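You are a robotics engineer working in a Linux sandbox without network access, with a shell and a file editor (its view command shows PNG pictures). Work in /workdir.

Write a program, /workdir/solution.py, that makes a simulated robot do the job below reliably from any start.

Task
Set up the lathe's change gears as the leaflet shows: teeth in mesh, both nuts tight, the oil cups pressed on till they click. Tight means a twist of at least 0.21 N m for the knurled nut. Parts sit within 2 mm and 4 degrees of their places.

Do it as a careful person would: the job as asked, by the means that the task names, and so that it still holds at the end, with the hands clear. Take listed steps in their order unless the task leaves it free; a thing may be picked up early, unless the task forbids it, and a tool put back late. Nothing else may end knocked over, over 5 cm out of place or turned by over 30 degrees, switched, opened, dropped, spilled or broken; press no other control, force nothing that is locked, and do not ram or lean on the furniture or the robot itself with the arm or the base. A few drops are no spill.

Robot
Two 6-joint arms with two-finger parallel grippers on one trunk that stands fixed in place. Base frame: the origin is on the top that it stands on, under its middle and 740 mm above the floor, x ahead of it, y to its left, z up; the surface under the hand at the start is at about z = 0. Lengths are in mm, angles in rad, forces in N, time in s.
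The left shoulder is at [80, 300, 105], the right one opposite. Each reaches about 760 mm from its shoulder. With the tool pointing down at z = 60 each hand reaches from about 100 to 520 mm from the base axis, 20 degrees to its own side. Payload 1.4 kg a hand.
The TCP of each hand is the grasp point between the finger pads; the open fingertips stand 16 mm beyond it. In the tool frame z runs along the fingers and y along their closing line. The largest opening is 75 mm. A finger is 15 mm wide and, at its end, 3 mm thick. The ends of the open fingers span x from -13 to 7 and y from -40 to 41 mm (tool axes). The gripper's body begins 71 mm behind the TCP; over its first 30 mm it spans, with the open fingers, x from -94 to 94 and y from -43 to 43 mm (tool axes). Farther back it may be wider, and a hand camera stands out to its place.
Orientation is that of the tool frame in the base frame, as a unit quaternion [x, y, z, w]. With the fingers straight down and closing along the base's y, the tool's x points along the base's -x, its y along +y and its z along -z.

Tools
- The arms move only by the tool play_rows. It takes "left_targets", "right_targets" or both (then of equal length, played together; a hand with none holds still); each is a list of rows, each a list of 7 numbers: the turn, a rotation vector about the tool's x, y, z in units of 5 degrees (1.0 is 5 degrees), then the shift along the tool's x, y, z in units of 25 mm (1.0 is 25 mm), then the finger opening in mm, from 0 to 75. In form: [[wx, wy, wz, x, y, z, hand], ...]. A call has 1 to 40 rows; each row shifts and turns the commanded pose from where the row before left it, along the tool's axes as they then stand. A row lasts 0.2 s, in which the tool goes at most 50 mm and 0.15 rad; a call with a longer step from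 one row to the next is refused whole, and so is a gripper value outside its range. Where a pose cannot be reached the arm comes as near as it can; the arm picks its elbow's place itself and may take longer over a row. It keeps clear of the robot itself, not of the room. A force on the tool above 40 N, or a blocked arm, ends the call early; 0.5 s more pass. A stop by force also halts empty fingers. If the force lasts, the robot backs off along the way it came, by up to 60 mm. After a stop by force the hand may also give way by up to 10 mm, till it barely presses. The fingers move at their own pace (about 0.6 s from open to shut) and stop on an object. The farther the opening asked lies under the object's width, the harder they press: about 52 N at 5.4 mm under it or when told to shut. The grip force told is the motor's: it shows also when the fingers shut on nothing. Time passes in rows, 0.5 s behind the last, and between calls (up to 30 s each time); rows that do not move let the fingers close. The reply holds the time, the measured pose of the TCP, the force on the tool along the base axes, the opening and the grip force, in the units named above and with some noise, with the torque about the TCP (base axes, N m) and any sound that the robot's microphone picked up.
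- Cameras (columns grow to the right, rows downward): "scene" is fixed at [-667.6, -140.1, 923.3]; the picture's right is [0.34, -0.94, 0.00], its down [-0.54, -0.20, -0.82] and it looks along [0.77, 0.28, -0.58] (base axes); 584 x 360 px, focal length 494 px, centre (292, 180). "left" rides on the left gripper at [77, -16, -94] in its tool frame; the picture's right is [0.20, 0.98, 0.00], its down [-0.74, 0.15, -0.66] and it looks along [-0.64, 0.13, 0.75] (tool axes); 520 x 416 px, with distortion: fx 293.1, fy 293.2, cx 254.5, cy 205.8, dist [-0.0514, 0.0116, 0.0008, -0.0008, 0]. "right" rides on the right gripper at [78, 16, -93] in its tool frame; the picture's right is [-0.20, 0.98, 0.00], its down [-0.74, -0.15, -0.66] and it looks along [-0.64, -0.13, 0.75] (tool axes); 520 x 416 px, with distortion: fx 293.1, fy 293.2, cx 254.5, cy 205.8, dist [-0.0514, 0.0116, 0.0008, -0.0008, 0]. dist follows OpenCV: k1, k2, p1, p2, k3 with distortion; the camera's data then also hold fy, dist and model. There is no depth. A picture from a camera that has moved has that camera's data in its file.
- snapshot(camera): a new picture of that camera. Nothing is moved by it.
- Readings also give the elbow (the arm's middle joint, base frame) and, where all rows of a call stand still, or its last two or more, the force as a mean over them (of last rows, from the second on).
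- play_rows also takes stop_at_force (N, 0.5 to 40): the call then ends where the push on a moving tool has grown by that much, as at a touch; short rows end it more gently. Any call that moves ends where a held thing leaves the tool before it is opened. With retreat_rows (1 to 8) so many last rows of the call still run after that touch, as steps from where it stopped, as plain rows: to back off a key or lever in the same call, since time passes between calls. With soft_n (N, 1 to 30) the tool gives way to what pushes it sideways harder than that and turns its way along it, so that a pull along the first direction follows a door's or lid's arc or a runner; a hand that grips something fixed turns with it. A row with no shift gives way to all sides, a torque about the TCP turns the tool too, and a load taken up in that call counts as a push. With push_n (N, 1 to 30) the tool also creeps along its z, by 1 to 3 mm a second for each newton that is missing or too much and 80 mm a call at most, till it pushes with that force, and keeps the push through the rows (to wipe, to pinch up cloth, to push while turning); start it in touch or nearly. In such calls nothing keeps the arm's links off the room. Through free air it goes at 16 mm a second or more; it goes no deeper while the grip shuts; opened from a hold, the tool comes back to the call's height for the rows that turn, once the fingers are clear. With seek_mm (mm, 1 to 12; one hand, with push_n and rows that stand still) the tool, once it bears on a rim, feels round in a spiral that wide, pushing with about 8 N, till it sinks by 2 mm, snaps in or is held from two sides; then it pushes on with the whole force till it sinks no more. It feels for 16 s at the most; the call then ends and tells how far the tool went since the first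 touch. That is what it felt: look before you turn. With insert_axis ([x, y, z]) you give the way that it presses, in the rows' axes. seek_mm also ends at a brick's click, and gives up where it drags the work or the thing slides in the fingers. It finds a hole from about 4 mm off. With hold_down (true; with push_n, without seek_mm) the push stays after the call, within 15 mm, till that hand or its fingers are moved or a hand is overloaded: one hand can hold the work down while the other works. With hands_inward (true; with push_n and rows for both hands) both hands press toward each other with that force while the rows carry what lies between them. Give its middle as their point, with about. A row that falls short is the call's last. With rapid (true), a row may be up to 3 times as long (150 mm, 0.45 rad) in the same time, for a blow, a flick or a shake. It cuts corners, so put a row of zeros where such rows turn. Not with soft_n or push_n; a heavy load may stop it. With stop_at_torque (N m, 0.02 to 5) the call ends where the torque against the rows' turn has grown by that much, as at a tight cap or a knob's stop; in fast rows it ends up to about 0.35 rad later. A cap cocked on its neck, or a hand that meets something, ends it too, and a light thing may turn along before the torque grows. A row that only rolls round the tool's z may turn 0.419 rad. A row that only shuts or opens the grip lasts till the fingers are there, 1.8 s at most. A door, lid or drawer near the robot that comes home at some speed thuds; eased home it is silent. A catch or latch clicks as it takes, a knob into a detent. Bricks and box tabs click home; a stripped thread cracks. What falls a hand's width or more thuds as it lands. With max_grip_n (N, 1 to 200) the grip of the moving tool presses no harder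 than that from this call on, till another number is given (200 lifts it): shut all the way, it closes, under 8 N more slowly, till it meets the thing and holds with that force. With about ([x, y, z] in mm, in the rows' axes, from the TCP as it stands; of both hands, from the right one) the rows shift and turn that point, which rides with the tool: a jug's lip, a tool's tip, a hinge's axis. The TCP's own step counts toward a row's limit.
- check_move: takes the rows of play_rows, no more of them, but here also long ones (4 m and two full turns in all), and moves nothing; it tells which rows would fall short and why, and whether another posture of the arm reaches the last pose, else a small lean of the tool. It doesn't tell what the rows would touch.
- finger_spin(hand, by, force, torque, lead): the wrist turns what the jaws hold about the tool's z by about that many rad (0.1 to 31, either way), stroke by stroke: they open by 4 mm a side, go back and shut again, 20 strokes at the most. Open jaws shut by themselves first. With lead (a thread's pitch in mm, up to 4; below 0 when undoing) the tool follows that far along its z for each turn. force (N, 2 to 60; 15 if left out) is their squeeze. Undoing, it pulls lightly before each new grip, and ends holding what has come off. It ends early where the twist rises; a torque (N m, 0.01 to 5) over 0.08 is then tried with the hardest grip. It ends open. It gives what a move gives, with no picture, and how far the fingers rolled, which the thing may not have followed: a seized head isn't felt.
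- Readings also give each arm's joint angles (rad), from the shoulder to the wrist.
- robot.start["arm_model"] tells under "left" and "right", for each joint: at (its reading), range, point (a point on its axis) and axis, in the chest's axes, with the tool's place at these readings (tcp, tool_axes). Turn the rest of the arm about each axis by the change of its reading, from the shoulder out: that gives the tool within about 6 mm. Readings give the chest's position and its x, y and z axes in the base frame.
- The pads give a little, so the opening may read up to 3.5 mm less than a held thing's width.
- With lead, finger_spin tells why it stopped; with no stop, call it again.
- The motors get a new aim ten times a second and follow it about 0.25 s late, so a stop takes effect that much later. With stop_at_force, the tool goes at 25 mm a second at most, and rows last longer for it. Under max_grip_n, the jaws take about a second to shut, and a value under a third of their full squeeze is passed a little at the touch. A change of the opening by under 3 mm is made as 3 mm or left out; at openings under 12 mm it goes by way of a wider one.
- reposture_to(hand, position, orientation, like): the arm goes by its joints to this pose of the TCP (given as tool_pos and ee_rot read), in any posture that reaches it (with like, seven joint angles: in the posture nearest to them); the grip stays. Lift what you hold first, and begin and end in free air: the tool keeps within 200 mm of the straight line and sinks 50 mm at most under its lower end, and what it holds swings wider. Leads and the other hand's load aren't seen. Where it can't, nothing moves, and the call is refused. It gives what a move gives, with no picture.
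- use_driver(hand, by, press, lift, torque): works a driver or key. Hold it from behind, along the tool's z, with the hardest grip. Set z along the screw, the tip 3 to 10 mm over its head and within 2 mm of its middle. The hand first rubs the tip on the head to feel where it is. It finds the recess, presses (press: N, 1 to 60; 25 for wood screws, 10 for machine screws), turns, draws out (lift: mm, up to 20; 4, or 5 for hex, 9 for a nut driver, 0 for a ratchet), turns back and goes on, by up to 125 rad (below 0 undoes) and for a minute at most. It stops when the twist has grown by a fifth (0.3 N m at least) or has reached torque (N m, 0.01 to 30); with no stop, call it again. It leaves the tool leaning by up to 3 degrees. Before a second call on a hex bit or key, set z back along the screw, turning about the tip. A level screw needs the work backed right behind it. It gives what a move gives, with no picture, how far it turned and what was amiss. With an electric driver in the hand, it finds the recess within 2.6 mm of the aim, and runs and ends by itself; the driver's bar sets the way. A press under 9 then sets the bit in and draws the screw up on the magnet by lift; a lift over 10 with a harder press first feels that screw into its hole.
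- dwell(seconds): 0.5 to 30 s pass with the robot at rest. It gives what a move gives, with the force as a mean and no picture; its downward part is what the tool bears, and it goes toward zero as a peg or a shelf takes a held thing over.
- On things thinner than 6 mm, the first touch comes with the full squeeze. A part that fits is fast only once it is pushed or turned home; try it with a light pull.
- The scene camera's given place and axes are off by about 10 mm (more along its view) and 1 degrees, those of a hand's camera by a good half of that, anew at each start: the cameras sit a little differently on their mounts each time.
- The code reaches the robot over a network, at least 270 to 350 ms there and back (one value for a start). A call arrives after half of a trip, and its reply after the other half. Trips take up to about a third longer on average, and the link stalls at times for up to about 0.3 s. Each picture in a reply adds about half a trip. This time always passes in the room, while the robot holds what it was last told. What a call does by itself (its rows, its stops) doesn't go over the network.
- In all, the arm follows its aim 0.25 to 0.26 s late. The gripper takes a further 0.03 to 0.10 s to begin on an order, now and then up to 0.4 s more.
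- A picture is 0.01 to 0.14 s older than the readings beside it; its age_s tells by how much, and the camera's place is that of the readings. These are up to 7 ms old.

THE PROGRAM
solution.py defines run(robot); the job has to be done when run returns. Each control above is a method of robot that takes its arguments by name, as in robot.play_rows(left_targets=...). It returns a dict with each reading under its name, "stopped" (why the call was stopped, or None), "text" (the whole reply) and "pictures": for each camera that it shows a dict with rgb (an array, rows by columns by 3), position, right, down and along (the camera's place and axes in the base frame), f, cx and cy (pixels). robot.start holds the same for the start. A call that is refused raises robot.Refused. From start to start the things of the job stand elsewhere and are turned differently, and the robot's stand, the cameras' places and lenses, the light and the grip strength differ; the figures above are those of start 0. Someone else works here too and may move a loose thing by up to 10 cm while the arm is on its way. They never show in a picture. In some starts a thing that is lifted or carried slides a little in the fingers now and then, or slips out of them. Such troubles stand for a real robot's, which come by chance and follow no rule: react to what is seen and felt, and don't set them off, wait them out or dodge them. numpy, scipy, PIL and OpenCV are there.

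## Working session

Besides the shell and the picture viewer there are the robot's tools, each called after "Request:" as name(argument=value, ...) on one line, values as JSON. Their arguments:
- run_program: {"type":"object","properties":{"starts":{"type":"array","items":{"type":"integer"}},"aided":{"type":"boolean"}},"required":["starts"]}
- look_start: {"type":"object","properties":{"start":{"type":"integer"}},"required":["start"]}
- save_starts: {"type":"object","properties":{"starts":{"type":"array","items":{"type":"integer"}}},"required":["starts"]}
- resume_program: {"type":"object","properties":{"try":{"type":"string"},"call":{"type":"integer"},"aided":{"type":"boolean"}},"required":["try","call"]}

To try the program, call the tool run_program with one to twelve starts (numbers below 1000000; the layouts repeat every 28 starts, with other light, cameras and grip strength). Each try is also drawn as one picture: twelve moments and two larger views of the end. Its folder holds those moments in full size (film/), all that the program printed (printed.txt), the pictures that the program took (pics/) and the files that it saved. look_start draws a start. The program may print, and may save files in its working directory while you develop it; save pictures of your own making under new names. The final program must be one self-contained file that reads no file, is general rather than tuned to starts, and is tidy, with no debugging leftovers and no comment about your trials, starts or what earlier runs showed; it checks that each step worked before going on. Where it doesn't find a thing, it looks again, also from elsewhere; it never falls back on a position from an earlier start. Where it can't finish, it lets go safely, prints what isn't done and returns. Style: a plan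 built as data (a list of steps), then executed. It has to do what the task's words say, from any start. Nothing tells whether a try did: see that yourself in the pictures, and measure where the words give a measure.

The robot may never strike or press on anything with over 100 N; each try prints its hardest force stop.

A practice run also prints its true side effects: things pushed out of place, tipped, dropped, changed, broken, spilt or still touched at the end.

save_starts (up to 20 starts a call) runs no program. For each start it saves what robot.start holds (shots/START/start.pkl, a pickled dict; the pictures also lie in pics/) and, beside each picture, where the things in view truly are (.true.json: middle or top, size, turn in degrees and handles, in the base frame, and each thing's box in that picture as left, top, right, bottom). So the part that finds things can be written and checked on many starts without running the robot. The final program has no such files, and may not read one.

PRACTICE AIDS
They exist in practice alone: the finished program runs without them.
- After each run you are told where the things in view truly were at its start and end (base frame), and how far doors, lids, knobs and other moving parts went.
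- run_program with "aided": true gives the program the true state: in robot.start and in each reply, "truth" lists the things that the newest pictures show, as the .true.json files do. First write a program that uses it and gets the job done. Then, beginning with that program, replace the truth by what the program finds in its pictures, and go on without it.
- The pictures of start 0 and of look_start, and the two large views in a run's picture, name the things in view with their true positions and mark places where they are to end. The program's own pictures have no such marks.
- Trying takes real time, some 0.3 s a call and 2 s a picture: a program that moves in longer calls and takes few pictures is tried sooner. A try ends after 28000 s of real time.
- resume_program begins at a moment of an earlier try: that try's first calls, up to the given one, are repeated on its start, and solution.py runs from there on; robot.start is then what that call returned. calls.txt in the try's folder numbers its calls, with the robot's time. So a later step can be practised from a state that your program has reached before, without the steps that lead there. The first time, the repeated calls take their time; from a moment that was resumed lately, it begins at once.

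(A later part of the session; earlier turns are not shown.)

```bash
cd /workdir && cat src/10_fetch.py
```

```text
# ---------------------------------------------------------------- picking up and setting down

TURNS = (0, 0.3, -0.3, 0.6, -0.6, 0.9, -0.9, 1.2, -1.2, 1.5, -1.5, 1.8, -1.8)
TILTS = (0.22, 0.35, 0.1, 0.47, -0.05, -0.2, 0.6, -0.35, 0.7, 0.8, -0.5, 0.87, 0.94, 1.0)


class Hemmed(Failure):
    """There is no clear way to a part."""


def tilt_in(in_hand):
    """The tilt of the hand at which the part in it is upright."""
    return np.arctan2(-in_hand[0, 2], -in_hand[2, 2])


def by_ends(in_hand):
    return abs(in_hand[1, 2]) > 0.7


def trouble_with(in_hand):
    """The cost of a grip that does not suit: least if it can stand the part up, most if it must lay it down twice."""
    tilt = tilt_in(in_hand)
    return 7 if by_ends(in_hand) else 4 if -0.92 < tilt < 1.02 else 7 if -2.49 < tilt < 0 else 10 if 0 < tilt < 2.6 else 13


@dataclass
class Grasp:
    """One way to take hold of a part: the heading and tilt of the fingers, and how far they open beyond it."""
    arm: Arm
    kind: Kind
    heading: float
    tilt: float
    spare: float = 24.0
    flush: bool = False         # the fingertips go down to what the part lies on
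    endwise: bool = False       # they take a lying part by its two ends

    @property
    def width(self):
        return self.kind.height - 1 if self.endwise else self.kind.grip[0]

    @property
    def opening(self):
        return self.width + self.spare

    @property
    def low(self):
        return 1.5 if self.flush else self.kind.grip[1]

    def tool(self, frame, above=0.0):
        """The hand's pose round a part that is at this frame."""
        heading, anchor = self.heading, frame[:3, 3]
        if self.kind.slab:
            heading += wrap(yaw_of(frame) - heading, np.pi)
        elif lies(frame):
            heading += wrap(pointing(frame) + self.endwise * np.pi / 2 - heading, np.pi)
            anchor = apply(frame, UP * self.kind.height * (0.5 if self.endwise else 0.72))
        axes = hand_axes(heading, self.tilt)
        height = underside(self.kind, frame) + self.low + 16 * np.cos(self.tilt) + 7 * abs(np.sin(self.tilt))
        return pose((anchor - axes @ [4.5 * self.tilt, 0, 12]) * [1, 1, 0] + UP * (height + above), axes)

    def over(self, frame):
        return self.tool(frame, self.kind.height - self.low + 5)

    def hover(self, frame):
        return self.over(frame) @ pose((0, 0, -20))

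    def clearance(self, router, frame):
        """The least room that the hand has on its way down and while it shuts."""
        stations = []
        for tool, margin in ((self.tool, 0.05), (self.over, 0.02), (self.hover, 0.05)):
            stations.append(self.arm.within_reach(tool(frame), margin))
            if stations[-1] is None:
                return -np.inf
        low, over, high = stations
        return min(router.clearance(q, gap) for q, gap in
                   ((low, self.opening), (low, self.width), ((low + over) / 2, self.opening), (high, self.opening)))


def grasps(bench, arm, thing, suits, least):
    """An arm's ways to take a part with at least some room, each with its cost: roomy ones first, and those that suit."""
    kind, frame, ranked = thing.kind, thing.frame, []
    router, bearing = Router(bench, arm, but=thing, alone=True), arm.bearing(frame[:3, 3])
    flush = lies(frame) or kind is WASHER and not bench.on_rack(frame[:3, 3])
    if lies(frame):
        headings = [(pointing(frame) + quarter * np.pi / 2, quarter % 2 == 1) for quarter in range(4)]
    else:
        headings = [(heading, False) for heading in (yaw_of(frame) + np.array([0, np.pi]) if kind.slab else bearing + np.array(TURNS))]
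    for tilt in TILTS:
        costs, suited = [], None
        for (heading, endwise), spare in itertools.product(headings, (24, 14, 8)[:2 + (least < 0)]):
            grasp = Grasp(arm, kind, heading, tilt, spare, flush, endwise)
            room = grasp.clearance(router, frame)
            if room > least:
                in_hand = inverse(grasp.tool(frame)) @ frame
                suited = arm is bench.main and suits(in_hand) if suited is None else suited
                failures = sum(old.arm is arm and old.tilt == tilt and abs(wrap(old.heading - heading)) < 0.2 for old in thing.tried)
                costs.append((3 * abs(tilt - TILTS[0]) + 0.5 * abs(wrap(heading - bearing)) + (24 - spare) / 12 + 2 * failures
                              + 0.6 * max(8 - room, 0) + (0 if suited else trouble_with(in_hand)), grasp))
        ranked += sorted(costs, key=lambda pair: pair[0])[:4]
        if ranked and min(cost for cost, _ in ranked) < 0.5:
            break
    return sorted(ranked, key=lambda pair: pair[0])


def choices(bench, things, suits, least):
    """The things, each with a grasp: the main arm's good ones, then those that take more trouble."""
    costly = []
    for thing in things:
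        ranked = grasps(bench, bench.main, thing, suits, least)
        good = [(thing, grasp) for cost, grasp in ranked[:6] if cost < 6]
        yield from good
        costly += [(cost, thing, grasp) for cost, grasp in ranked[len(good):]]
    for thing in things:
        costly += [(cost + 1, thing, grasp) for cost, grasp in grasps(bench, bench.helper, thing, suits, least)]
    yield from (choice[1:] for choice in sorted(costly, key=lambda choice: choice[0])[:30])


def approach(bench, find, suits, least):
    """Takes a hand to just above one of the things that find gives, and measures it; returns it and the grasp."""
    for _ in range(8):
        for thing, grasp in choices(bench, find(), suits, least):
            arm, expected = grasp.arm, thing.frame
            if take_turn(bench, arm):
                arm.opening = grasp.opening
                if Router(bench, arm).travel([grasp.hover(expected)], margin=0):
                    break
        else:
            raise Hemmed("there is no clear way to the part")
        picture, seen = look_round(bench, arm)
        if thing not in seen or not bench.measure_part(arm, picture, thing):
            thing.trust = min(thing.trust, bench.TRUSTED)
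            bench.lose(thing.kind, expected[:3, 3])
        elif np.linalg.norm((thing.frame - expected)[:3, 3]) < 12 and thing.frame[:3, 2] @ expected[:3, 2] > 0.9:
            thing.tried.append(grasp)
            if grasp.clearance(Router(bench, arm, but=thing), thing.frame) > least:
                return thing, grasp
    raise Failure("the part could not be seen well from close by")


def lift(arm, height):
    """Raises the hand by a height, or as far as it reaches."""
    for share in (1, 0.6, 0.3):
        top = shifted(arm.tool, UP * height * share)
        if arm.within_reach(top) is not None:
            return arm.go(arm.line(top), pace=15)


def take_hold(arm, thing, grasp):
    """Goes down round a part and shuts the fingers on it."""
    tool, arm.width = grasp.tool(thing.frame), grasp.width
    over = grasp.over(thing.frame)
    arm.go(arm.line(over) + arm.line(shifted(tool, UP * 2), over), pace=8)
    arm.settle(tool, 1.2, 2.0)
    if grasp.flush or arm.tool[2, 3] - tool[2, 3] > 2.5:
        arm.go([arm.reach(shifted(tool, -UP * 2 * grasp.flush))], pace=3, push=1.5, free=False)
    if arm.tool[2, 3] - tool[2, 3] > 3.5:
        raise Failure(f"the fingers did not get down round the {thing.kind.name}")
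    arm.play([], then_open=0, max_grip_n=200)
    if not arm.holds:
        raise Failure(f"the fingers missed the {thing.kind.name}")
    arm.held = thing
    if grasp.flush or thing.kind.slab:
        sunk = grasp.low if grasp.flush else tool[2, 3] - arm.tool[2, 3]
        arm.in_hand = inverse(shifted(tool, -UP * sunk)) @ thing.frame
    else:
        arm.in_hand = inverse(arm.tool) @ thing.frame
        arm.in_hand[1, 3] -= apply(arm.in_hand, UP * (grasp.low + 5))[1]


def pick_up(bench, find, suits, least=1.0):
    """Lifts one of the things that find gives off the table; returns the arm that has it."""
    thing, grasp = approach(bench, find, suits, least)
    take_hold(grasp.arm, thing, grasp)
    bench.loose.remove(thing)
    lift(grasp.arm, 25)
    check_hold(grasp.arm)
    return grasp.arm


def let_go(arm, kind, spare=14):
    """Opens the fingers and draws them up off whatever lies between them."""
    arm.held = None
    arm.release(arm.opening or max(arm.width, arm.gap) + spare)
    lift(arm, kind.height - kind.grip[1] + 25)


def check_hold(arm):
    if not arm.holds:
        raise Failure(f"the {arm.held.kind.name} slipped out of the fingers")


def putting(arm, place, heading, tilt):
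    """The hand's pose at which the held part touches the table at a place."""
    kind, tool = arm.held.kind, pose(rotation=hand_axes(heading, tilt))
    frame = tool @ arm.in_hand
    return shifted(tool, place - apply(frame, kind.middle) * [1, 1, 0] - UP * underside(kind, frame))


def settled(kind, frame):
    """How a part comes to rest on the table that is let go at this frame."""
    middle = apply(frame, kind.middle)
    if lies(frame):
        return laid(kind, middle, pointing(frame))
    standing = upright(*middle[:2], 0, yaw_of(frame))
    return standing if stands(frame) else end_for_end(kind, standing)


def resting_tilts(kind, in_hand):
    """For each way in which a held part may rest, upright first: the tilts of the hand at which it is let go."""
    if by_ends(in_hand):
        yield TILTS[:4]
        return
    for quarters in (0, 1, -1, 2) if kind in ROLLING else (0,):
        tilt = wrap(tilt_in(in_hand) + quarters * np.pi / 2)
        leans = (0, 0.12, 0.24, 0.35)[:4 if kind in ROLLING else 2] if abs(tilt) > 0.5 else (0,)
        yield [tilt - np.sign(tilt) * lean for lean in leans if -0.8 < tilt - np.sign(tilt) * lean < 1.05]


def free_places(bench, kind, margin, farthest):
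    """Bare places before the leaflet, those that lie best for the main arm first."""
    middle, main = bench.plate.frame[:3, 3] * [1, 1, 0], bench.main
    room, steps = Room([block for shape in bench.shapes() for block in blocks_of(*shape)]), np.arange(-400, 401, 20)
    radius = max(kind.radius, kind.height / 2)
    places = [place for place in grid(steps, steps, 0) + middle
              if place[0] > 20 + 0.15 * abs(place[1]) and apply(inverse(bench.rack), place)[1] < 30
              and np.linalg.norm(place - middle) < 400 and 200 < main.distance(place) < farthest
              and room.clearance(np.r_[place + UP * 10, radius][None]) > margin]
    return sorted(places, key=lambda place: abs(main.distance(place) - 320) + 0.3 * np.linalg.norm(place - middle))


def puttings(bench, arm):
    """Places, headings and tilts for setting the held part down: first those from which it is best taken again."""
    kind, main = arm.held.kind, bench.main
    router, afterwards = Router(bench, arm), Router(bench, main, alone=True)

    def askew(putting_as):
        frame = putting(arm, *putting_as) @ arm.in_hand
        return abs(wrap(pointing(frame) + np.pi - main.bearing(putting_as[0]))) if lies(frame) else 0

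    def handy(frame):
        if stands(frame):
            return Grasp(main, kind, main.bearing(frame[:3, 3]), TILTS[0]).clearance(afterwards, frame) > 6
        heading = pointing(frame) + np.pi if lies(frame) else main.bearing(frame[:3, 3])
        return Grasp(main, kind, heading, 0.8, flush=lies(frame)).clearance(afterwards, frame) > 4
    for tilts, strict in itertools.product(resting_tilts(kind, arm.in_hand), (True, False)):
        for tilt, place in itertools.product(tilts, free_places(bench, kind, *((35, 490) if strict else (8, 620)))):
            for way in sorted(((place, arm.bearing(place) + turned, tilt) for turned in TURNS), key=askew):
                tool = putting(arm, *way)
                low = arm.within_reach(tool, 0.05)
                if (low is not None and router.clearance(low, arm.width + 14, loaded=False) > 2
                        and (not strict or handy(settled(kind, tool @ arm.in_hand)))):
                    yield way


def set_down(bench, arm):
    """Puts the held part on a free place of the table, upright if the grip allows it."""
    thing, router = arm.held, Router(bench, arm)
    for way in itertools.islice(puttings(bench, arm), 200):
        if router.travel([shifted(putting(arm, *way), UP * 20)], margin=0):
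            break
    else:
        raise Failure(f"there is no place to set the {thing.kind.name} down")
    check_hold(arm)
    bench.measure_held(arm, look_round(bench, arm)[0])
    arm.settle(shifted(putting(arm, *way), UP * 7), 2.0, 4.0)
    arm.go(arm.line(shifted(putting(arm, *way), -UP * 3)), pace=3, push=1.5, free=False)
    thing.put(settled(thing.kind, arm.tool @ arm.in_hand))
    thing.tried.clear()
    bench.loose.append(thing)
    let_go(arm, thing.kind)


def make_room(bench, kind):
    """Moves aside a loose part that lies close to one of this kind; tells whether there was one to move."""
    pairs = [(overlap(thing, other), other) for thing in bench.candidates(kind) for other in bench.loose
             if other.kind is not kind and other.trust > bench.TRUSTED and not bench.on_rack(other.frame[:3, 3])]
    for nearness, other in sorted(pairs, key=lambda pair: -pair[0]):
        with contextlib.suppress(Hemmed):
            if nearness > -25:
                set_down(bench, pick_up(bench, lambda: [other] * (other.trust > bench.TRUSTED), lambda _: False))
                return True
    return False


def fetch(bench, kind, suits):
    """Takes a part into the main hand, in a grip that suits; by way of the table if no such grip reaches it."""
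    find = functools.partial(search, bench, kind)
    for _ in range(7):
        try:
            arm = pick_up(bench, find, suits)
        except Hemmed:
            if make_room(bench, kind):
                continue
            arm = pick_up(bench, find, suits, least=-2.5)
        if arm is bench.main and suits(arm.in_hand):
            return
        set_down(bench, arm)
    raise Failure(f"the {kind.name} could not be taken in a suitable grip")
```

```bash
cd /workdir && cat src/07_bench.py src/09_survey.py
```

```text
# ---------------------------------------------------------------- the bench and what is seen on it

@dataclass
class Sighting:
    merit: float
    kind: Kind
    frame: np.ndarray


def gap_between(first, second):
    """The level distance between the middles of two things or sightings."""
    return np.linalg.norm((apply(first.frame, first.kind.middle) - apply(second.frame, second.kind.middle))[:2])


def footprint(thing):
    """The middles and the radius of circles that a thing or a sighting covers on the table."""
    kind = thing.kind
    if not lies(thing.frame):
        return apply(thing.frame, [kind.middle])[:, :2], kind.girth
    radius = min(kind.rounds[-1][1], kind.height / 2)
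    return apply(thing.frame, np.outer(np.linspace(radius, kind.height - radius, 3), UP))[:, :2], radius


def overlap(first, second):
    """By how much two things or sightings would be in each other's way."""
    (these, this), (those, that) = footprint(first), footprint(second)
    return this + that - np.linalg.norm(these[:, None] - those, axis=2).min()


class Bench:
    """The arms and the things, kept up to date from pictures."""

    FIT_NOISE = spread_of(0.002, 0.002, 0.15, 0.25)
    SIGHT = 450.0       # how far from a hand's camera parts are sought
    TRUSTED = 0.3

    def __init__(self, robot, wanted):
        self.robot, self.belief, self.wanted = robot, Belief(), list(wanted)
        self.arms = [Arm(robot, side, self.belief) for side in ("left", "right")]
        self.main = self.plate = self.rack = self.last_known = None
        self.loose, self.fitted, self.fixtures = [], [], [(MAST, np.eye(4))]
        self.toppled, self.searches = set(), 0      # the kinds of which a part may lie on its side; searches in vain
        self.woods = {"scene": [], "left": [], "right": []}

    @property
    def helper(self):
        return self.arms[self.main is self.arms[0]]

    def standing(self, but=None):
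        """Kind and frame of the things that stay where they are."""
        plate = [] if self.plate in (None, but) else [(PLATE, self.plate.frame)]
        return plate + [(kind, self.plate.frame @ place) for kind, place in self.fitted] + self.fixtures

    def carried(self, but=None):
        return [(arm.held.kind, arm.tool @ arm.in_hand) for arm in self.arms if arm.held not in (None, but)]

    def shapes(self, but=None):
        """Kind and frame of every known thing that is not in a hand."""
        loose = [(thing.kind, thing.frame) for thing in self.loose if thing is not but and thing.trust > self.TRUSTED]
        ribs = [(RIB, upright(*thing.frame[:2, 3], 0, yaw_of(self.rack))) for thing in self.loose
                if thing.kind is WASHER and self.on_rack(thing.frame[:3, 3])]
        return self.standing(but) + loose + ribs

    def candidates(self, kind):
        things = [thing for thing in self.loose if thing.kind is kind and thing.trust > self.TRUSTED]
        return sorted(things, key=lambda thing: -thing.trust)

    def lose(self, kind, point):
        """Notes that a part went missing near a point, and may have fallen over."""
        self.last_known = point * [1, 1, 0]
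        self.toppled.add(kind)

    def at_stud(self, point):
        return min(np.linalg.norm((apply(self.plate.frame, (x, 0, 0)) - point)[:2]) for x in STUDS.values()) < 12

    def on_rack(self, point):
        return (np.abs(apply(inverse(self.rack), point)[:2]) < (165, 38)).all()

    def level_for(self, kind, point):
        """The height of what a part lies on at this place."""
        if (np.abs(apply(inverse(self.plate.frame), point)[:2]) < (108, 52)).all():
            return PLATE.slab[1]
        return RACK_TOP if kind in (BAR, WASHER) and self.on_rack(point) else 0.0

    # ---- pictures

    def look(self, arm):
        """A picture from a hand's camera, or from the scene camera if there is no arm."""
        if arm:
            picture = arm.develop(arm.snapshot())
        else:
            data = self.robot.snapshot(camera="scene")["pictures"]["scene"]
            picture = Picture(data, camera_of(data))
        for other in self.arms:
            points = other.chain.links(other.q)[1]
            foot = points[0] * [1, 1, 0]
            picture.cover_balls(balls_along(foot, points[1], 40))
            picture.cover([foot + grid((-45, 45), (-112, 112), 4)], grow=2)
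            if other is not arm:
                picture.cover_balls(np.vstack([other.balls(other.q, other.gap), balls_along(points[1], points[2], 45)]))
        woods, tint = self.woods[arm.side if arm else "scene"], picture.wood_tint()
        woods += [] if tint is None else [tint]
        picture.wood = np.median(woods, axis=0) if woods else WOOD
        return picture

    @staticmethod
    def in_front(picture, kind, frame, shapes):
        """Those of the shapes that may hide some of a thing."""
        def off_sight(other, place):
            way = frame[:3, 3] - picture.eye
            share = np.clip((place[:3, 3] - picture.eye) @ way / (way @ way), 0, 1)
            return np.linalg.norm(place[:3, 3] - picture.eye - share * way) - other.radius - other.height
        return [shape for shape in shapes if off_sight(*shape) < kind.radius]

    def share_in_view(self, picture, kind, frame, shapes):
        middle = apply(frame, kind.middle)
        points = 0.7 * apply(frame, np.vstack(solids(kind))) + 0.3 * middle
        shown = picture.shows(points)
        for other, place in self.in_front(picture, kind, frame, shapes):
            shown &= ~hides(other, place, points, picture.eye, 0.5)
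        return shown.mean()

    # ---- finding parts

    def guesses(self, picture, kind):
        """Scores and frames of what has a kind's colour and silhouette."""
        if kind is BAR:
            frame, score = vote_bar([picture], upright(*picture.eye[:2]), self.SIGHT)
            return [(score, self.rested(picture, kind, shifted(frame, UP * RACK_TOP)))]
        found = []
        for frame in blots(picture, kind, self.SIGHT):
            found.append(match(picture, kind, self.rested(picture, kind, frame), kind.radius / 2 + 6))
            if kind in self.toppled and kind in ROLLING and np.linalg.norm(frame[:3, 3] - picture.eye) < 360:
                found += self.lying_guesses(picture, kind, frame)
        return found

    def lying_guesses(self, picture, kind, blot):
        """The same for a part on its side; of one whose ends look alike, with its top toward the main arm."""
        def attempt(heading):
            frame = shifted(laid(kind, blot[:3, 3], heading), UP * 2)
            frame = shifted(frame, UP * (kind.middle[2] - apply(frame, kind.middle)[2]))
            return match(picture, kind, self.rested(picture, kind, frame), kind.height / 3 + 6)
        turns = np.arange(-4, 12 if kind is BUSHING else 4) + 0.5
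        rough = sorted(map(attempt, self.main.bearing(blot[:3, 3]) + np.pi + turns * np.pi / 8), key=lambda each: -each[0])
        return [max([first] + [attempt(pointing(first[1]) + more) for more in (0.13, -0.13)], key=lambda each: each[0])
                for first in rough[:4] if first[0] > 0.3]

    def rested(self, picture, kind, frame):
        """The frame slid along the line of sight until the thing lies on something."""
        middle = apply(frame, kind.middle)
        rise = middle[2] - underside(kind, frame) if lies(frame) else kind.middle[2]
        for level in (PLATE.slab[1], RACK_TOP, 0.0):
            place = picture.on_level(picture.project(middle), level + rise)[0]
            if self.level_for(kind, place) == level:
                break
        return shifted(frame, place - middle)

    def sightings(self, picture):
        """The wanted parts that a picture shows; of two in one place, the likelier."""
        found, kept, solid = [], [], self.standing() + self.carried()
        for kind in set(self.wanted):
            for score, frame in self.guesses(picture, kind):
                if (score > 0.3 and not self.at_stud(apply(frame, kind.middle))
                        and self.share_in_view(picture, kind, frame, solid) > 0.6):
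                    fit = fit_thing(picture, kind, frame, spread_of(0.01, 0.15 if lies(frame) else 0.05, 4, 1), (4, 3, 2, 2),
                                    self.in_front(picture, kind, frame, solid))
                    if lies(frame):
                        score, frame = 0.9 * score, laid(kind, apply(frame, kind.middle), pointing(fit.frame), underside(kind, frame))
                    found.append(Sighting(score * fit.quality * min(fit.count / 25, 1), kind, frame))
        for sighting in sorted(found, key=lambda each: -each.merit):
            if sighting.merit > (0.35 if lies(sighting.frame) else 0.22) and not any(overlap(sighting, other) > 4 for other in kept):
                kept.append(sighting)
        return kept

    def review(self, picture):
        """Brings the loose parts up to date with a picture; returns those that it shows."""
        unseen, seen = list(self.loose), []
        for sighting in self.sightings(picture):
            distance = np.linalg.norm(sighting.frame[:3, 3] - picture.eye)
            near = [thing for thing in unseen if thing.kind is sighting.kind
                    and gap_between(thing, sighting) < 10 + 0.04 * max(distance, thing.seen_from)]
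            thing = min(near, key=lambda each: gap_between(each, sighting), default=None)
            if thing:
                unseen.remove(thing)
            elif sighting.merit < 0.45 and any(other.trust > 0.6 and gap_between(other, sighting) < other.kind.radius + 5
                                               for other in unseen):
                continue
            else:
                thing = Thing(self.belief, sighting.kind, sighting.frame)
            if distance < max(1.2 * thing.seen_from, 220):
                reverse = thing.kind in (SPACER, CUP) and thing.frame[:3, 2] @ sighting.frame[:3, 2] < -0.5
                thing.put(end_for_end(thing.kind, sighting.frame) if reverse else sighting.frame)
                thing.seen_from = distance
            thing.trust = min(thing.trust + sighting.merit * min(1, 350 / distance), 1.5)
            seen.append(thing)
        for thing in unseen:
            distance = np.linalg.norm(thing.frame[:3, 3] - picture.eye)
            if any(overlap(thing, other) > 8 for other in seen):
                thing.trust -= 200 / distance
            elif distance < 420 and self.share_in_view(picture, thing.kind, thing.frame,
                                                       self.shapes(thing) + self.carried()) > 0.9:
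                thing.trust -= (200 / distance) ** 2
        self.loose = seen + [thing for thing in unseen if thing.trust > 0]
        return seen

    # ---- measuring

    def expectation(self, arm, thing):
        """How a thing's place in the camera's view depends on the belief, and how unsure it is."""
        slopes = -arm.slopes(thing.frame[:3, 3])
        slopes[:, thing.slot] = np.eye(6)
        return slopes, slopes @ self.belief.spread @ slopes.T + self.FIT_NOISE

    def learn(self, arm, picture, thing, fit):
        sight = thing.frame[:3, 3] - picture.eye
        along = np.r_[0, 0, 0, sight * np.linalg.norm(sight) * 0.15 / (picture.focal[0] * thing.kind.radius)]
        self.belief.learn(self.expectation(arm, thing)[0], self.FIT_NOISE + np.outer(along, along), fit.information,
                          fit.information @ nudge_between(thing.frame, fit.frame) + fit.pull)
        picture.camera = arm.tool @ arm.mount

    def fit(self, arm, picture, thing, starts, reaches):
        others = self.in_front(picture, thing.kind, starts[0], self.shapes(thing) + self.carried())
        return fit_best(picture, thing.kind, starts, self.expectation(arm, thing)[1], reaches, others)

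    def measure_part(self, arm, picture, thing):
        """Learns exactly where a part is that a review has just shown; tells whether its edges agreed."""
        starts = [thing.frame @ pose((slide, 0, 0)) for slide in ((0, 4, -4, 8, -8) if thing.kind.slab else (0,))]
        fit = self.fit(arm, picture, thing, starts, (8, 5, 3, 2, 2))
        if fit.quality > 0.45 and thing.kind.teeth:
            thing.put(thing.frame @ upright(0, 0, 0, yaw_of(inverse(thing.frame) @ fit.frame)))
        if fit.quality > 0.45:
            self.learn(arm, picture, thing, fit)
            if thing.kind is CUP and CUP in self.toppled and self.wrong_way_round(picture, thing.frame):
                thing.put(end_for_end(CUP, thing.frame))
        return fit.quality > 0.45

    @staticmethod
    def wrong_way_round(picture, frame):
        """Whether a cup shows its dark bore where its top should be, or its top where the bore should."""
        facing = unit(apply(inverse(frame), picture.eye) - CUP.middle)[2]
        middle, rim = (apply(frame, np.vstack([ring(0, radius, CUP.height if facing > 0 else 1, np.arange(12) * np.pi / 6)[0]
                                               for radius in radii])) for radii in ((1, 2, 3), (5, 6)))
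        if abs(facing) < 0.35 or not picture.shows(np.vstack([middle, rim])).all():
            return False
        return (np.percentile(picture.brightness(middle), 25) - np.median(picture.brightness(rim)) < -0.6) == (facing > 0)

    def measure_plate(self, arm, picture):
        """Learns from the plate where it is expected; tells whether it was there."""
        frame = self.plate.frame
        around = [shifted(frame, direction(way) * 7) for way in np.arange(4) * np.pi / 2]
        for starts, reaches in (([frame], (5, 3, 2, 2)), ([frame, *around], (16, 12, 8, 5, 3, 2, 2))):
            fit = self.fit(arm, picture, self.plate, starts, reaches)
            if fit.count < 20:
                break
            if fit.quality > 0.52 + 9 / fit.count:
                self.learn(arm, picture, self.plate, fit)
                return True
        return False

    def recognise_plate(self, arm, picture):
        """Seeks the plate near where it is expected, either way round; tells whether it was found."""
        rough, score = vote_plate([picture], self.plate.frame, 120)
        ways = (0, np.pi) if self.main is None else (np.pi * (abs(wrap(yaw_of(rough) - yaw_of(self.plate.frame))) > 1.6),)
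        starts = [rough @ upright(0, 0, 0, way) @ pose((slide, 0, 0)) for way in ways for slide in (0, -6, 6)]
        fit = self.fit(arm, picture, self.plate, starts, (16, 12, 8, 5, 3, 2, 2))
        if score < 0.2 or fit.quality < 0.55 or fit.count < 80:
            return False
        if self.main in (None, arm):
            self.plate.put(upright(*fit.frame[:2, 3], 0, yaw_of(fit.frame)), Thing.UNSURE)
        self.learn(arm, picture, self.plate, fit)
        return True

    def measure_held(self, arm, picture):
        """Learns how a part sits in the fingers. Returns how far it has slid in them; None if it does not show well."""
        def shows(points):
            local = apply(inverse(tool), points)
            return picture.shows(points) | before_fingers(local, arm.mount[:3, 3], arm.gap) & picture.frames(points)
        tool, kind = arm.tool, arm.held.kind
        frame, pads = tool @ arm.in_hand, tool[:3, 1]
        lever = adjoint(shifted(tool @ pose((0, 0, 10)), -frame[:3, 3]))
        spread = lever @ np.diag(np.square([0.008, 0.012, 0.008, 2 if kind.slab else 0.8, 0.4, 0.6])) @ lever.T
        fit = fit_best(picture, kind, [frame], spread, (6, 4, 3, 2, 2), shows=shows)
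        if fit.quality < 0.85:
            across = unit(np.cross(pads, apply(frame, kind.middle) - picture.eye))
            starts = [shifted(frame, across * aside + np.cross(across, pads) * deeper)
                      for aside in np.arange(-12, 13, 3) for deeper in (0, -5, 5)]
            other = fit_best(picture, kind, starts, spread, (6, 4, 3, 2, 2), shows=shows)
            moved = abs((other.frame - fit.frame)[:3, 3] @ across) > 2
            fit = other if other.quality > fit.quality + (0.08 if moved else 0.2) else fit
        if fit.quality < 0.45:
            return None
        arm.in_hand = inverse(tool) @ fit.frame
        return np.linalg.norm((fit.frame - frame)[:3, 3])

    def height_on_stud(self, picture, kind, axis, lowest, highest):
        """How high a picture shows a part on a stud's axis; None if it does not show it there."""
        others, fits = self.standing() + self.carried(), []
        for height in np.arange(lowest, highest, 2.5):
            frame = axis @ upright(0, 0, height)
            points = 0.8 * apply(frame, np.vstack(solids(kind))) + 0.2 * apply(frame, kind.middle)
            if picture.sample(kind.colour, points).sum() > 0.3 * picture.shows(points).sum():
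                fits.append(fit_thing(picture, kind, frame, spread_of(0.01, 0.01, 0.3, 2), (4, 3, 2, 2), others))
        best = max(fits, key=lambda fit: fit.quality * fit.count / (fit.count + 10), default=None)
        return (inverse(axis) @ best.frame)[2, 3] if best and best.quality > 0.5 else None


# ---------------------------------------------------------------- getting to know the bench

def inward(arm):
    """The sense of turning that takes an arm toward the other."""
    return -np.sign(arm.chain.base[1])


def rest(bench, arm, bearing=None):
    """Draws the hand up and in over its own base."""
    bearing = arm.rest_bearing if bearing is None else bearing
    poses = [lookout(arm, bearing, radius, arm.rest_height, tilt) for radius in (150, 200) for tilt in (0.1, 0.4, 0.8)]
    arm.resting = Router(bench, arm).travel(poses, margin=-10)


def find_plate(bench):
    """Finds the plate from afar, and makes the arm that is nearer to it the main one. Returns its pictures."""
    for turned in (0, 0.6, 1.2, 1.8):
        for arm in bench.arms:
            arm.opening = 0.0
            rest(bench, arm, arm.rest_bearing + inward(arm) * turned)
        frame, score = vote_plate([bench.look(arm) for arm in [None, *bench.arms]], pose((300, 0, 0)), 450)
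        if score > 0.4:
            bench.plate = Thing(bench.belief, PLATE, frame, Thing.UNSURE)
            arm = min(bench.arms, key=lambda each: each.distance(frame[:3, 3]))
            pictures = practise(bench, arm)
            if arm.practised:
                bench.main = arm
                return pictures
            bench.plate = None
    raise Failure("the gear plate was not found")


def practise(bench, arm):
    """Looks at the plate from several sides to learn the arm's errors; returns the pictures that showed it."""
    arm.opening, pictures, cameras = 0.0, [], []
    for turned, distance in ((0, 165), (0.7, 145), (-0.7, 145), (0, 130), (0.35, 200), (-0.35, 240), (0, 300), (0.5, 300)):
        poses = views(arm, apply(bench.plate.frame, PLATE.middle), distance, turns=(turned, turned / 2))
        if len(pictures) < 4 and Router(bench, arm).travel(poses):
            picture = bench.look(arm)
            if pictures and bench.measure_plate(arm, picture) or bench.recognise_plate(arm, picture):
                pictures.append(picture)
                cameras.append(inverse(bench.plate.frame) @ picture.camera)
    for picture, camera in zip(pictures, cameras):
        picture.camera = bench.plate.frame @ camera
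    arm.practised = len(pictures) >= 2
    return pictures


def find_rack_and_leaflet(bench, pictures):
    """Places the rack by the bar that lies on it, and the leaflet that stands behind it."""
    middle = bench.plate.frame[:3, 3]
    bar, score = vote_bar(pictures, upright(*middle[:2]), 300)
    if score < 0.4:
        return False
    if apply(inverse(bar), middle)[1] > 0:
        bar = bar @ upright(0, 0, 0, np.pi)
    leaflet = vote_leaflet(pictures, bar @ pose((0, 100, 0)))[0]
    bench.rack = bar @ pose((52, 0, 0))
    bench.fixtures += [(LEAFLET, leaflet @ LEAFLET_LEAN), (RACK, bench.rack)]
    return True


def take_turn(bench, arm):
    """Gets the other arm out of the way and this one ready; tells whether it is."""
    for other in bench.arms:
        if other is not arm and not other.resting:
            rest(bench, other)
    if not arm.practised:
        practise(bench, arm)
    return arm.practised


def look_round(bench, arm):
    """Takes a picture and learns from all that it shows; returns it, and the loose parts in it."""
    picture = bench.look(arm)
    bench.measure_plate(arm, picture)
    return picture, bench.review(picture)


def sweep(arm, radius, tilt, bearings):
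    """For each bearing, poses that look outward over the table."""
    for bearing in bearings:
        yield arm, [lookout(arm, bearing * inward(arm), radius + farther, z, tilt + lean)
                    for z in (155, 180) for farther in (0, 40, -60, -110) for lean in (0, 0.15, 0.3)]


def near_sweep(arm, shift=0.0):
    return sweep(arm, 130, 0.02, np.array((-0.7, -0.1, 0.5, 1.1, 1.7, 2.2)) + shift)


def survey(bench):
    """Finds the plate, the rack and the leaflet, and the parts that lie near."""
    for arm in bench.arms:
        if not any(arm.find_mount(data) for data in itertools.chain([bench.robot.start["pictures"][arm.side]],
                                                                    (arm.snapshot() for _ in range(2)))):
            print(f"The {arm.side} fingers do not show well in their camera.")
    pictures = find_plate(bench)
    for arm, poses in near_sweep(bench.main):
        if Router(bench, arm).travel(poses):
            pictures.append(bench.look(arm))
            bench.measure_plate(arm, pictures[-1])
    if not find_rack_and_leaflet(bench, pictures):
        raise Failure("the tie bar was not found on its rack")
    for picture in pictures:
        bench.review(picture)


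def visit(bench, arm, poses):
    """Looks round from the first of these poses that the arm can get to."""
    if take_turn(bench, arm):
        arm.opening = 0.0
        if Router(bench, arm).travel(poses):
            look_round(bench, arm)


def search_places(bench):
    """Arms, each with poses to look from, that together cover the table; other poses after each search in vain."""
    main, helper, shift = bench.main, bench.helper, wrap(0.19 * bench.searches, 0.5)
    bearings = np.array((1.9, 1.4, 0.9, 0.4, -0.1, -0.6)) + shift
    yield from sweep(main, 300, 0.25, bearings)
    yield from near_sweep(main, shift)
    for point in apply(bench.plate.frame, [(x, y, 0) for x in (-110, 0, 110) for y in (-75, 75)]):
        turned = 0.7 * np.sign(wrap(main.bearing(bench.plate.frame[:3, 3]) - main.bearing(point))) + 2 * shift
        yield main, views(main, point, 140, turns=(turned, turned / 2, 0), tilts=(-0.1, 0.1, 0.3, 0.5, 0.7))
    yield from sweep(main, 440, 0.55, bearings[1:] + 0.2)
    yield from near_sweep(helper, shift)
    yield from sweep(helper, 300, 0.25, bearings[:4])


def search(bench, kind):
    """The parts of a kind. Looks round where one went missing, and everywhere if none is known."""
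    main, point, bench.last_known = bench.main, bench.last_known, None
    enough = min(len(bench.candidates(kind)) + 1, bench.wanted.count(kind))
    for turned in () if point is None else (0, 0.9, -0.9):
        if len(bench.candidates(kind)) < enough:
            visit(bench, main, views(main, point, 150, turns=(turned, turned / 2)))
    for arm, poses in search_places(bench):
        if not bench.candidates(kind):
            visit(bench, arm, poses)
    if not bench.candidates(kind):
        bench.toppled.add(kind)
        bench.searches += 1
        raise Failure(f"no {kind.name} was found")
    return bench.candidates(kind)
```

```bash
cd /workdir && cat src/11_fitting.py src/12_plan.py
```

```text
# ---------------------------------------------------------------- putting a part on its stud

class Stuck(Failure):
    """A part goes no farther down its stud."""


class Fitting:
    """One step of the plan: a part's way from the table to its seat. Heights are those of its underside."""

    HOVER = 117.0
    BUSHING_TOP = 69.5
    SHOULDER, THREAD_TOP, PITCH = 89.6, 91.0, 1.5
    SINK = 0.12         # mm by which the readings sink for each newton of push
    HARDEST = 26.0      # N
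    TIGHT = 0.36        # N m as read: what is asked, the wrist's friction and a margin

    def __init__(self, bench, step):
        self.bench, self.arm, self.step, self.kind, self.seat = bench, bench.main, step, step.kind, step.seat
        self.entry = self.BUSHING_TOP if self.kind.rounds[-1][4] > 8 else TIPS["A" if self.kind is BAR else step.stud]
        self.yaw, self.aside = 0.0, np.zeros(2)
        self.found_at, self.visited, self.fast = None, False, False
        self.tolerance, self.extra_twist = 1.3, 0.06
        self.arm.clicks = 0

    # ---- poses

    @property
    def axis(self):
        return self.bench.plate.frame @ upright(STUDS[self.step.stud], 0)

    @property
    def place(self):
        """The part in the hand, from the foot of the stud."""
        return inverse(self.axis) @ self.arm.tool @ self.arm.in_hand

    @property
    def height(self):
        return self.place[2, 3] + self.SINK * self.arm.push

    def tool_for(self, height, turned=0.0, aside=(0, 0)):
        return self.axis @ upright(*(self.aside + aside), height, self.yaw + turned) @ inverse(self.arm.in_hand)

    def yaws(self, in_hand):
        """The part's turns on the stud at which the hand has room from above it down to its seat."""
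        arm, router = self.arm, Router(self.bench, self.arm, alone=True)
        ahead = arm.bearing(self.axis[:3, 3]) - heading_of(self.axis @ inverse(in_hand))
        for yaw in sorted((0, np.pi), key=lambda each: abs(wrap(each - ahead))) if self.kind.slab else ahead + np.array(TURNS):
            stations = [arm.within_reach(self.axis @ upright(0, 0, height, yaw) @ inverse(in_hand), 0.06)
                        for height in (self.HOVER, (self.HOVER + self.seat) / 2, self.seat)]
            if all(q is not None and router.clearance(q, self.kind.grip[0] + 14, loaded=False) > 0.5 for q in stations):
                yield yaw

    def suits(self, in_hand):
        """Whether the part can be fitted as it sits in the hand."""
        return not by_ends(in_hand) and -0.1 < tilt_in(in_hand) < 0.53 and any(True for _ in self.yaws(in_hand))

    def arc(self, sense, height, gap, roll):
        """The hand's way round the stud as far as it can go, in steps of roll (rad)."""
        router, tools = Router(self.bench, self.arm), []
        while len(tools) * roll < 4.2:
            tool = self.tool_for(height, sense * roll * (len(tools) + 1))
            q = self.arm.within_reach(tool, 0.1)
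            if q is None or router.clearance(q, gap, loaded=False) < 0:
                break
            tools.append(tool)
        return tools

    # ---- getting the part onto the stud

    def line_up(self):
        """Carries the part over the stud and measures both there."""
        bench, arm, self.aside, self.fast = self.bench, self.arm, np.zeros(2), False
        take_turn(bench, arm)
        asides = [(0, across) for across in ((0, 40, -40) if self.kind.slab else (0,))]
        for self.yaw, aside in itertools.islice(itertools.product(self.yaws(arm.in_hand), asides), 6):
            if not Router(bench, arm).travel([self.tool_for(self.HOVER, aside=aside)], margin=0):
                continue
            check_hold(arm)
            picture = bench.look(arm)
            slid = bench.measure_held(arm, picture)
            if slid is not None and slid > 4.5 and self.kind.height > 10:
                set_down(bench, arm)
                raise Failure(f"the {self.kind.name} slid in the fingers")
            if slid is not None and (bench.measure_plate(arm, picture) or bench.recognise_plate(arm, picture)):
                if np.linalg.norm(self.place[:2, 3] - aside) < 15 and arm.within_reach(self.tool_for(self.seat)) is not None:
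                    break
        else:
            raise Failure(f"the {self.kind.name} could not be lined up with the stud")
        if any(aside):
            arm.go(arm.line(self.tool_for(self.HOVER)), pace=15)
        self.visited = True
        if self.entry < 80:
            arm.settle(self.tool_for(self.HOVER - 4), 1.8, 5.0)
            arm.go(arm.line(self.tool_for(self.entry + 8)), pace=10)
        arm.settle(self.tool_for(self.entry + 4.5), 0.9, 3.0)

    def move(self, tools, push, pace=5.0, **options):
        """Takes the hand through some poses while the part bears on the stud."""
        self.arm.go([self.arm.reach(tool) for tool in tools], pace=pace, push=push, free=False, **options)
        check_hold(self.arm)

    def descend(self, height, push, pace=5.0):
        self.move([self.tool_for(height)], push, pace)

    def stir(self, force, push):
        """Presses the part round in a circle, and rocks it about the stud's axis, while pushing it down."""
        arm, height, rock, tools = self.arm, self.height - 1, 0.015 if self.kind.slab else 0.07, []
        for angle in np.arange(1, 13) * np.pi / 6:
            q = arm.reach(self.tool_for(height, rock * np.sin(2 * angle)))
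            tools.append(arm.tool_at(q + arm.give(q, force * direction(angle))))
        self.move(tools + [self.tool_for(height)], push, pace=20)

    def aim_anew(self, number):
        """Lifts the part off the stud's rim and holds it over the next point of a spiral."""
        self.aside = 0.9 * np.sqrt(number) * direction(2.4 * number)[:2]
        self.descend(self.height + 4, push=0)
        self.arm.settle(self.tool_for(self.entry + 3.5), 0.7, 2.5)

    def turn_teeth(self, number):
        """Lifts a gear off its neighbour's teeth and turns it by a part of a tooth."""
        shares = wrap(0.38 * np.array([number - 1, number]), 1.0)
        height, turned = self.seat + 15, (shares[1] - shares[0]) * 2 * np.pi / self.kind.teeth
        self.move([self.tool_for(height), self.tool_for(height, turned)], push=0)
        self.yaw += turned

    def lower(self, goal, meshing=False, hardest=HARDEST, patience=9):
        """Slides the part down to a height, pushing harder where it is snug and working it past what it catches on."""
        push, lowest, caught_at, catches = 0.0, self.height, np.inf, 0
        while self.height > goal + 1.5:
            entering = self.height > self.entry - 3
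            aim = self.height - 7 if entering else max(self.height - 16 + push / 3, goal - 3)
            self.descend(aim, push, 2.5 if entering else 5.0)
            if np.linalg.norm(self.place[:2, 3]) > 7:
                raise Failure(f"the {self.kind.name} went beside the stud")
            height, on_rim = self.height, self.height > self.entry - 3
            on_teeth = meshing and 6 < height - self.seat < 12.5
            snug = self.entry == self.BUSHING_TOP and not on_rim and not on_teeth
            push = float(np.clip(push + (0.4 if snug else 0.17) * (height - aim), 0, 3 if on_rim else hardest))
            stalled, lowest = height > lowest - 1.2, min(height, lowest)
            if stalled and height < goal + 3:
                break
            if stalled:
                caught_at, catches = (height, 1) if height < caught_at - 3 else (caught_at, catches + 1)
                if catches > patience:
                    raise Stuck(f"the {self.kind.name} sticks {height - goal:.0f} mm above its seat")
                if on_teeth:
                    self.turn_teeth(catches)
                elif on_rim and catches % 2 == 0:
                    self.aim_anew(catches // 2 - 1)
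                elif not snug:
                    self.stir(1 + catches / (8 if on_rim else 3), push=3)

    # ---- the ways of bringing a part home

    def slide_on(self, meshing=False):
        self.lower(self.seat - min(self.kind.grip[1], 0), meshing)
        self.descend(self.height - 4, min(self.arm.push + 6, self.HARDEST + 2))

    def ease_on(self):
        """Shuffles the bar over the shoulders of the threads; pushed against one, it would turn in the fingers."""
        self.lower(self.SHOULDER + 2.5)
        height = self.SHOULDER - 4
        for number in range(9):
            if self.height < height + 2:
                break
            strokes = [(0.014 * (k % 3 - 1), (2 + number / 3) * direction(2.6 * k + number)[:2]) for k in range(5) if number]
            self.move([self.tool_for(height, *stroke) for stroke in strokes] + [self.tool_for(height)], push=0, pace=2.5)
        try:
            self.lower(self.seat, hardest=10, patience=5)
        except Stuck:
            self.arm.go(self.arm.line(self.tool_for(self.HOVER)), pace=5, free=False)
            set_down(self.bench, self.arm)
            raise
        self.descend(self.height - 4, push=6)

    def mesh_in(self):
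        self.slide_on(meshing=True)

    def drop_on_dogs(self):
        """Turns the gear until the pockets under it fall over the dogs of the gear below."""
        self.lower(self.seat + 4)
        self.descend(self.seat - 1, push=2)
        riding, roll = self.height, 0.08
        for sense in (-1, 1):
            tools = self.arc(sense, self.seat - 1, self.kind.grip[0] + 14, roll)
            while tools and self.height > max(riding - 2.6, self.seat + 1):
                self.move(tools[:10], push=2, pace=15)
                self.yaw, tools = self.yaw + sense * roll * len(tools[:10]), tools[10:]
        self.descend(self.height - 3, push=6)

    def screw_on(self):
        """Runs the nut down its thread stroke by stroke, and tightens it."""
        arm, roll, gap = self.arm, 0.13, self.kind.grip[0] + 15
        self.lower(self.THREAD_TOP)
        height = min(self.height, self.THREAD_TOP)
        for _ in range(25):
            began = self.yaw
            if self.tighten(height) or not self.run_down(height, gap, roll) and self.tighten(height):
                return
            height = max(height - self.PITCH * ((began - self.yaw + 0.5) % (2 * np.pi) - 0.5) / (2 * np.pi), self.seat)
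            arm.release(gap)
            tools = self.arc(1, height + 0.5, gap, roll)
            self.move(tools or [self.tool_for(height)], push=0, pace=20, then_open=0)
            self.yaw += roll * len(tools)
        raise Failure("the nut does not come tight")

    def run_down(self, height, gap, roll):
        """Turns the nut as far as the hand can go; tells whether it ran freely all the way."""
        try:
            self.move(self.arc(-1, height - 1, gap, roll) or [self.tool_for(height)], push=2, pace=20, stop_at_torque=0.18)
            return True
        except Stopped as stop:
            if "torque" not in str(stop):
                raise
            return False
        finally:
            self.yaw = yaw_of(self.place)

    def tighten(self, height):
        """Turns the nut a little, and again with a harder grip while it resists; tells whether it withstood enough."""
        for grip in (25, 35, 50):
            tools = self.arc(-1, height - 0.5, self.kind.grip[0], 0.05)[:4]
            if len(tools) < 4:
                break
            self.move(tools, push=1.5, pace=7, max_grip_n=grip)
            self.yaw, twist = yaw_of(self.place), self.arm.reply[self.arm.side + "_torque"][2]
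            self.fast = twist > self.TIGHT + self.extra_twist
            if self.fast or twist < 0.2:
                break
        else:
            self.extra_twist = max(self.extra_twist - 0.02, 0)      # the pads slip before they give that much
        return self.fast

    def snap_on(self):
        """Presses the cup harder and harder until it clicks: in the grip, and then on its top."""
        arm = self.arm
        self.lower(self.seat + 1)
        touch = arm.reach(self.tool_for(self.height - 2))
        for push in (8, 14, 19, 23, 27):
            if not arm.clicks and self.height > self.seat - 2:
                arm.lean(touch, push)
        if not arm.clicks:
            axes = hand_axes(heading_of(arm.tool), TILTS[0])
            top = pose(apply(self.axis, UP * (self.seat + self.kind.height)) - axes @ (4, 0, 16), axes)
            let_go(arm, self.kind)
            arm.play([], then_open=0)
            arm.settle(shifted(top, UP * 7), 1.2, 2.5)
            arm.go([arm.reach(top)], pace=2.5, push=2, free=False)
            for push in (10, 18, 25, 30, 35):
                if not arm.clicks:
                    arm.lean(arm.reach(top), push)
        self.fast = arm.clicks > 0

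    # ---- checking, and trying again

    def inspect(self):
        """Looks how high the part is on the stud, from a second side if it does not seem to be home."""
        bench, arm, top = self.bench, self.arm, self.axis @ pose(UP * (self.seat + self.kind.height))
        for turned in (0, 0.7, -0.7):
            poses = views(arm, top[:3, 3], max(140 - top[2, 3], 55), turns=(turned, turned / 2))
            if not turned or Router(bench, arm).travel(poses):
                picture = bench.look(arm)
                bench.measure_plate(arm, picture)
                earlier, self.found_at = self.found_at, bench.height_on_stud(picture, self.kind, self.axis, self.seat - 2.5, self.entry + 3)
                if self.found_at is not None and (self.home or earlier is not None and abs(earlier - self.found_at) < 1.5):
                    break
                self.found_at = earlier if self.found_at is None else self.found_at

    @property
    def home(self):
        return self.found_at is not None and self.found_at < self.seat + self.tolerance

    def take_again(self):
        """Takes hold of the part where it sits on the stud."""
        thing = Thing(self.bench.belief, self.kind, self.axis @ upright(0, 0, self.found_at))
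        grasp = self.grasp_on_stud(thing)
        take_hold(self.arm, thing, grasp)
        self.yaw, self.aside, self.visited = yaw_of(self.place), np.zeros(2), True

    def grasp_on_stud(self, thing):
        arm, router = self.arm, Router(self.bench, self.arm)
        for tilt, turned in itertools.product(TILTS[:4], (0, np.pi) if self.kind.slab else TURNS):
            grasp = Grasp(arm, self.kind, turned + (yaw_of(self.axis) if self.kind.slab else arm.bearing(self.axis[:3, 3])), tilt, 16)
            arm.opening = grasp.opening
            if grasp.clearance(router, thing.frame) > 0 and router.travel([grasp.hover(thing.frame)], margin=0):
                return grasp
        raise Failure(f"there is no clear way to the {self.kind.name} on its stud")

    def withdraw(self):
        """Leaves the part if it is on the stud, and brings the hands up; looks at the stud if they were there."""
        self.found_at = None
        for arm in self.bench.arms:
            if arm.held and not arm.holds:
                self.bench.lose(arm.held.kind, arm.tool[:3, 3])
                arm.held = None
            threaded = arm is self.arm and np.linalg.norm(self.place[:2, 3]) < 8 and self.height < self.entry - 3
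            if arm.held and not threaded:
                lift(arm, 15)
            elif arm.tool[2, 3] < 150 or arm.held:
                let_go(arm, self.kind)
        if self.visited and not self.arm.held:
            self.visited = False
            lift(self.arm, max(140 - self.arm.tool[2, 3], 1))
            self.inspect()
            if self.found_at is None:
                self.bench.lose(self.kind, self.axis[:3, 3])

    def carry_out(self):
        bench, arm = self.bench, self.arm
        for attempt in range(8):
            try:
                for each in bench.arms:
                    usable = each is arm and each.held and each.held.kind is self.kind and self.suits(arm.in_hand)
                    if each.held and (attempt % 2 == 0 or not usable):
                        set_down(bench, each)
                if self.found_at is not None:
                    self.take_again()
                else:
                    if not arm.held:
                        fetch(bench, self.kind, self.suits)
                    self.line_up()
                self.step.way(self)
            except Failure as trouble:
                print(f"Trouble with the {self.kind.name}: {trouble}.")
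                bench.toppled.add(self.kind)
            with contextlib.suppress(Failure):
                self.withdraw()
            if self.home and (self.fast or self.kind not in (NUT, CUP)):
                bench.fitted.append((self.kind, upright(STUDS[self.step.stud], 0, self.seat)))
                bench.wanted.remove(self.kind)
                bench.last_known = None
                return
            self.tolerance += 0.3 * (self.found_at is not None and self.tolerance < 1.8)
        raise Failure(f"the {self.kind.name} could not be fitted on stud {self.step.stud}")


# ---------------------------------------------------------------- the plan

@dataclass(frozen=True)
class Step:
    kind: Kind
    stud: str
    seat: float         # the height of the part's underside when it is home
    way: object = Fitting.slide_on


PLAN = [
    Step(BUSHING, "A", 18.5), Step(BUSHING, "B", 18.5), Step(BUSHING, "C", 18.5),
    Step(STEEL, "A", 21.7), Step(IRON, "B", 21.7, Fitting.mesh_in), Step(SPACER, "C", 21.7),
    Step(SPACER, "A", 45.4), Step(BRASS, "B", 45.4, Fitting.drop_on_dogs), Step(FIBER, "C", 45.4, Fitting.mesh_in),
    Step(BAR, "B", 70.0, Fitting.ease_on), Step(WASHER, "A", 78.0), Step(WASHER, "C", 78.0),
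    Step(NUT, "A", 82.0, Fitting.screw_on), Step(NUT, "C", 82.0, Fitting.screw_on),
    Step(CUP, "A", 97.2, Fitting.snap_on), Step(CUP, "B", 83.0, Fitting.snap_on), Step(CUP, "C", 97.2, Fitting.snap_on),
]


def clear_hands(bench):
    """Sets down whatever is still held and draws both arms back."""
    for arm in bench.arms:
        with contextlib.suppress(Failure):
            if arm.held:
                set_down(bench, arm)
        with contextlib.suppress(Failure):
            rest(bench, arm)


def run(robot):
    bench, to_do = Bench(robot, [step.kind for step in PLAN]), list(PLAN)
    try:
        survey(bench)
        while to_do:
            Fitting(bench, to_do[0]).carry_out()
            to_do.pop(0)
    except Failure as trouble:
        print(f"Giving up: {trouble}.")
    clear_hands(bench)
    print("Not done: " + ", ".join(f"{step.kind.name} on {step.stud}" for step in to_do) if to_do else "All done.")
```

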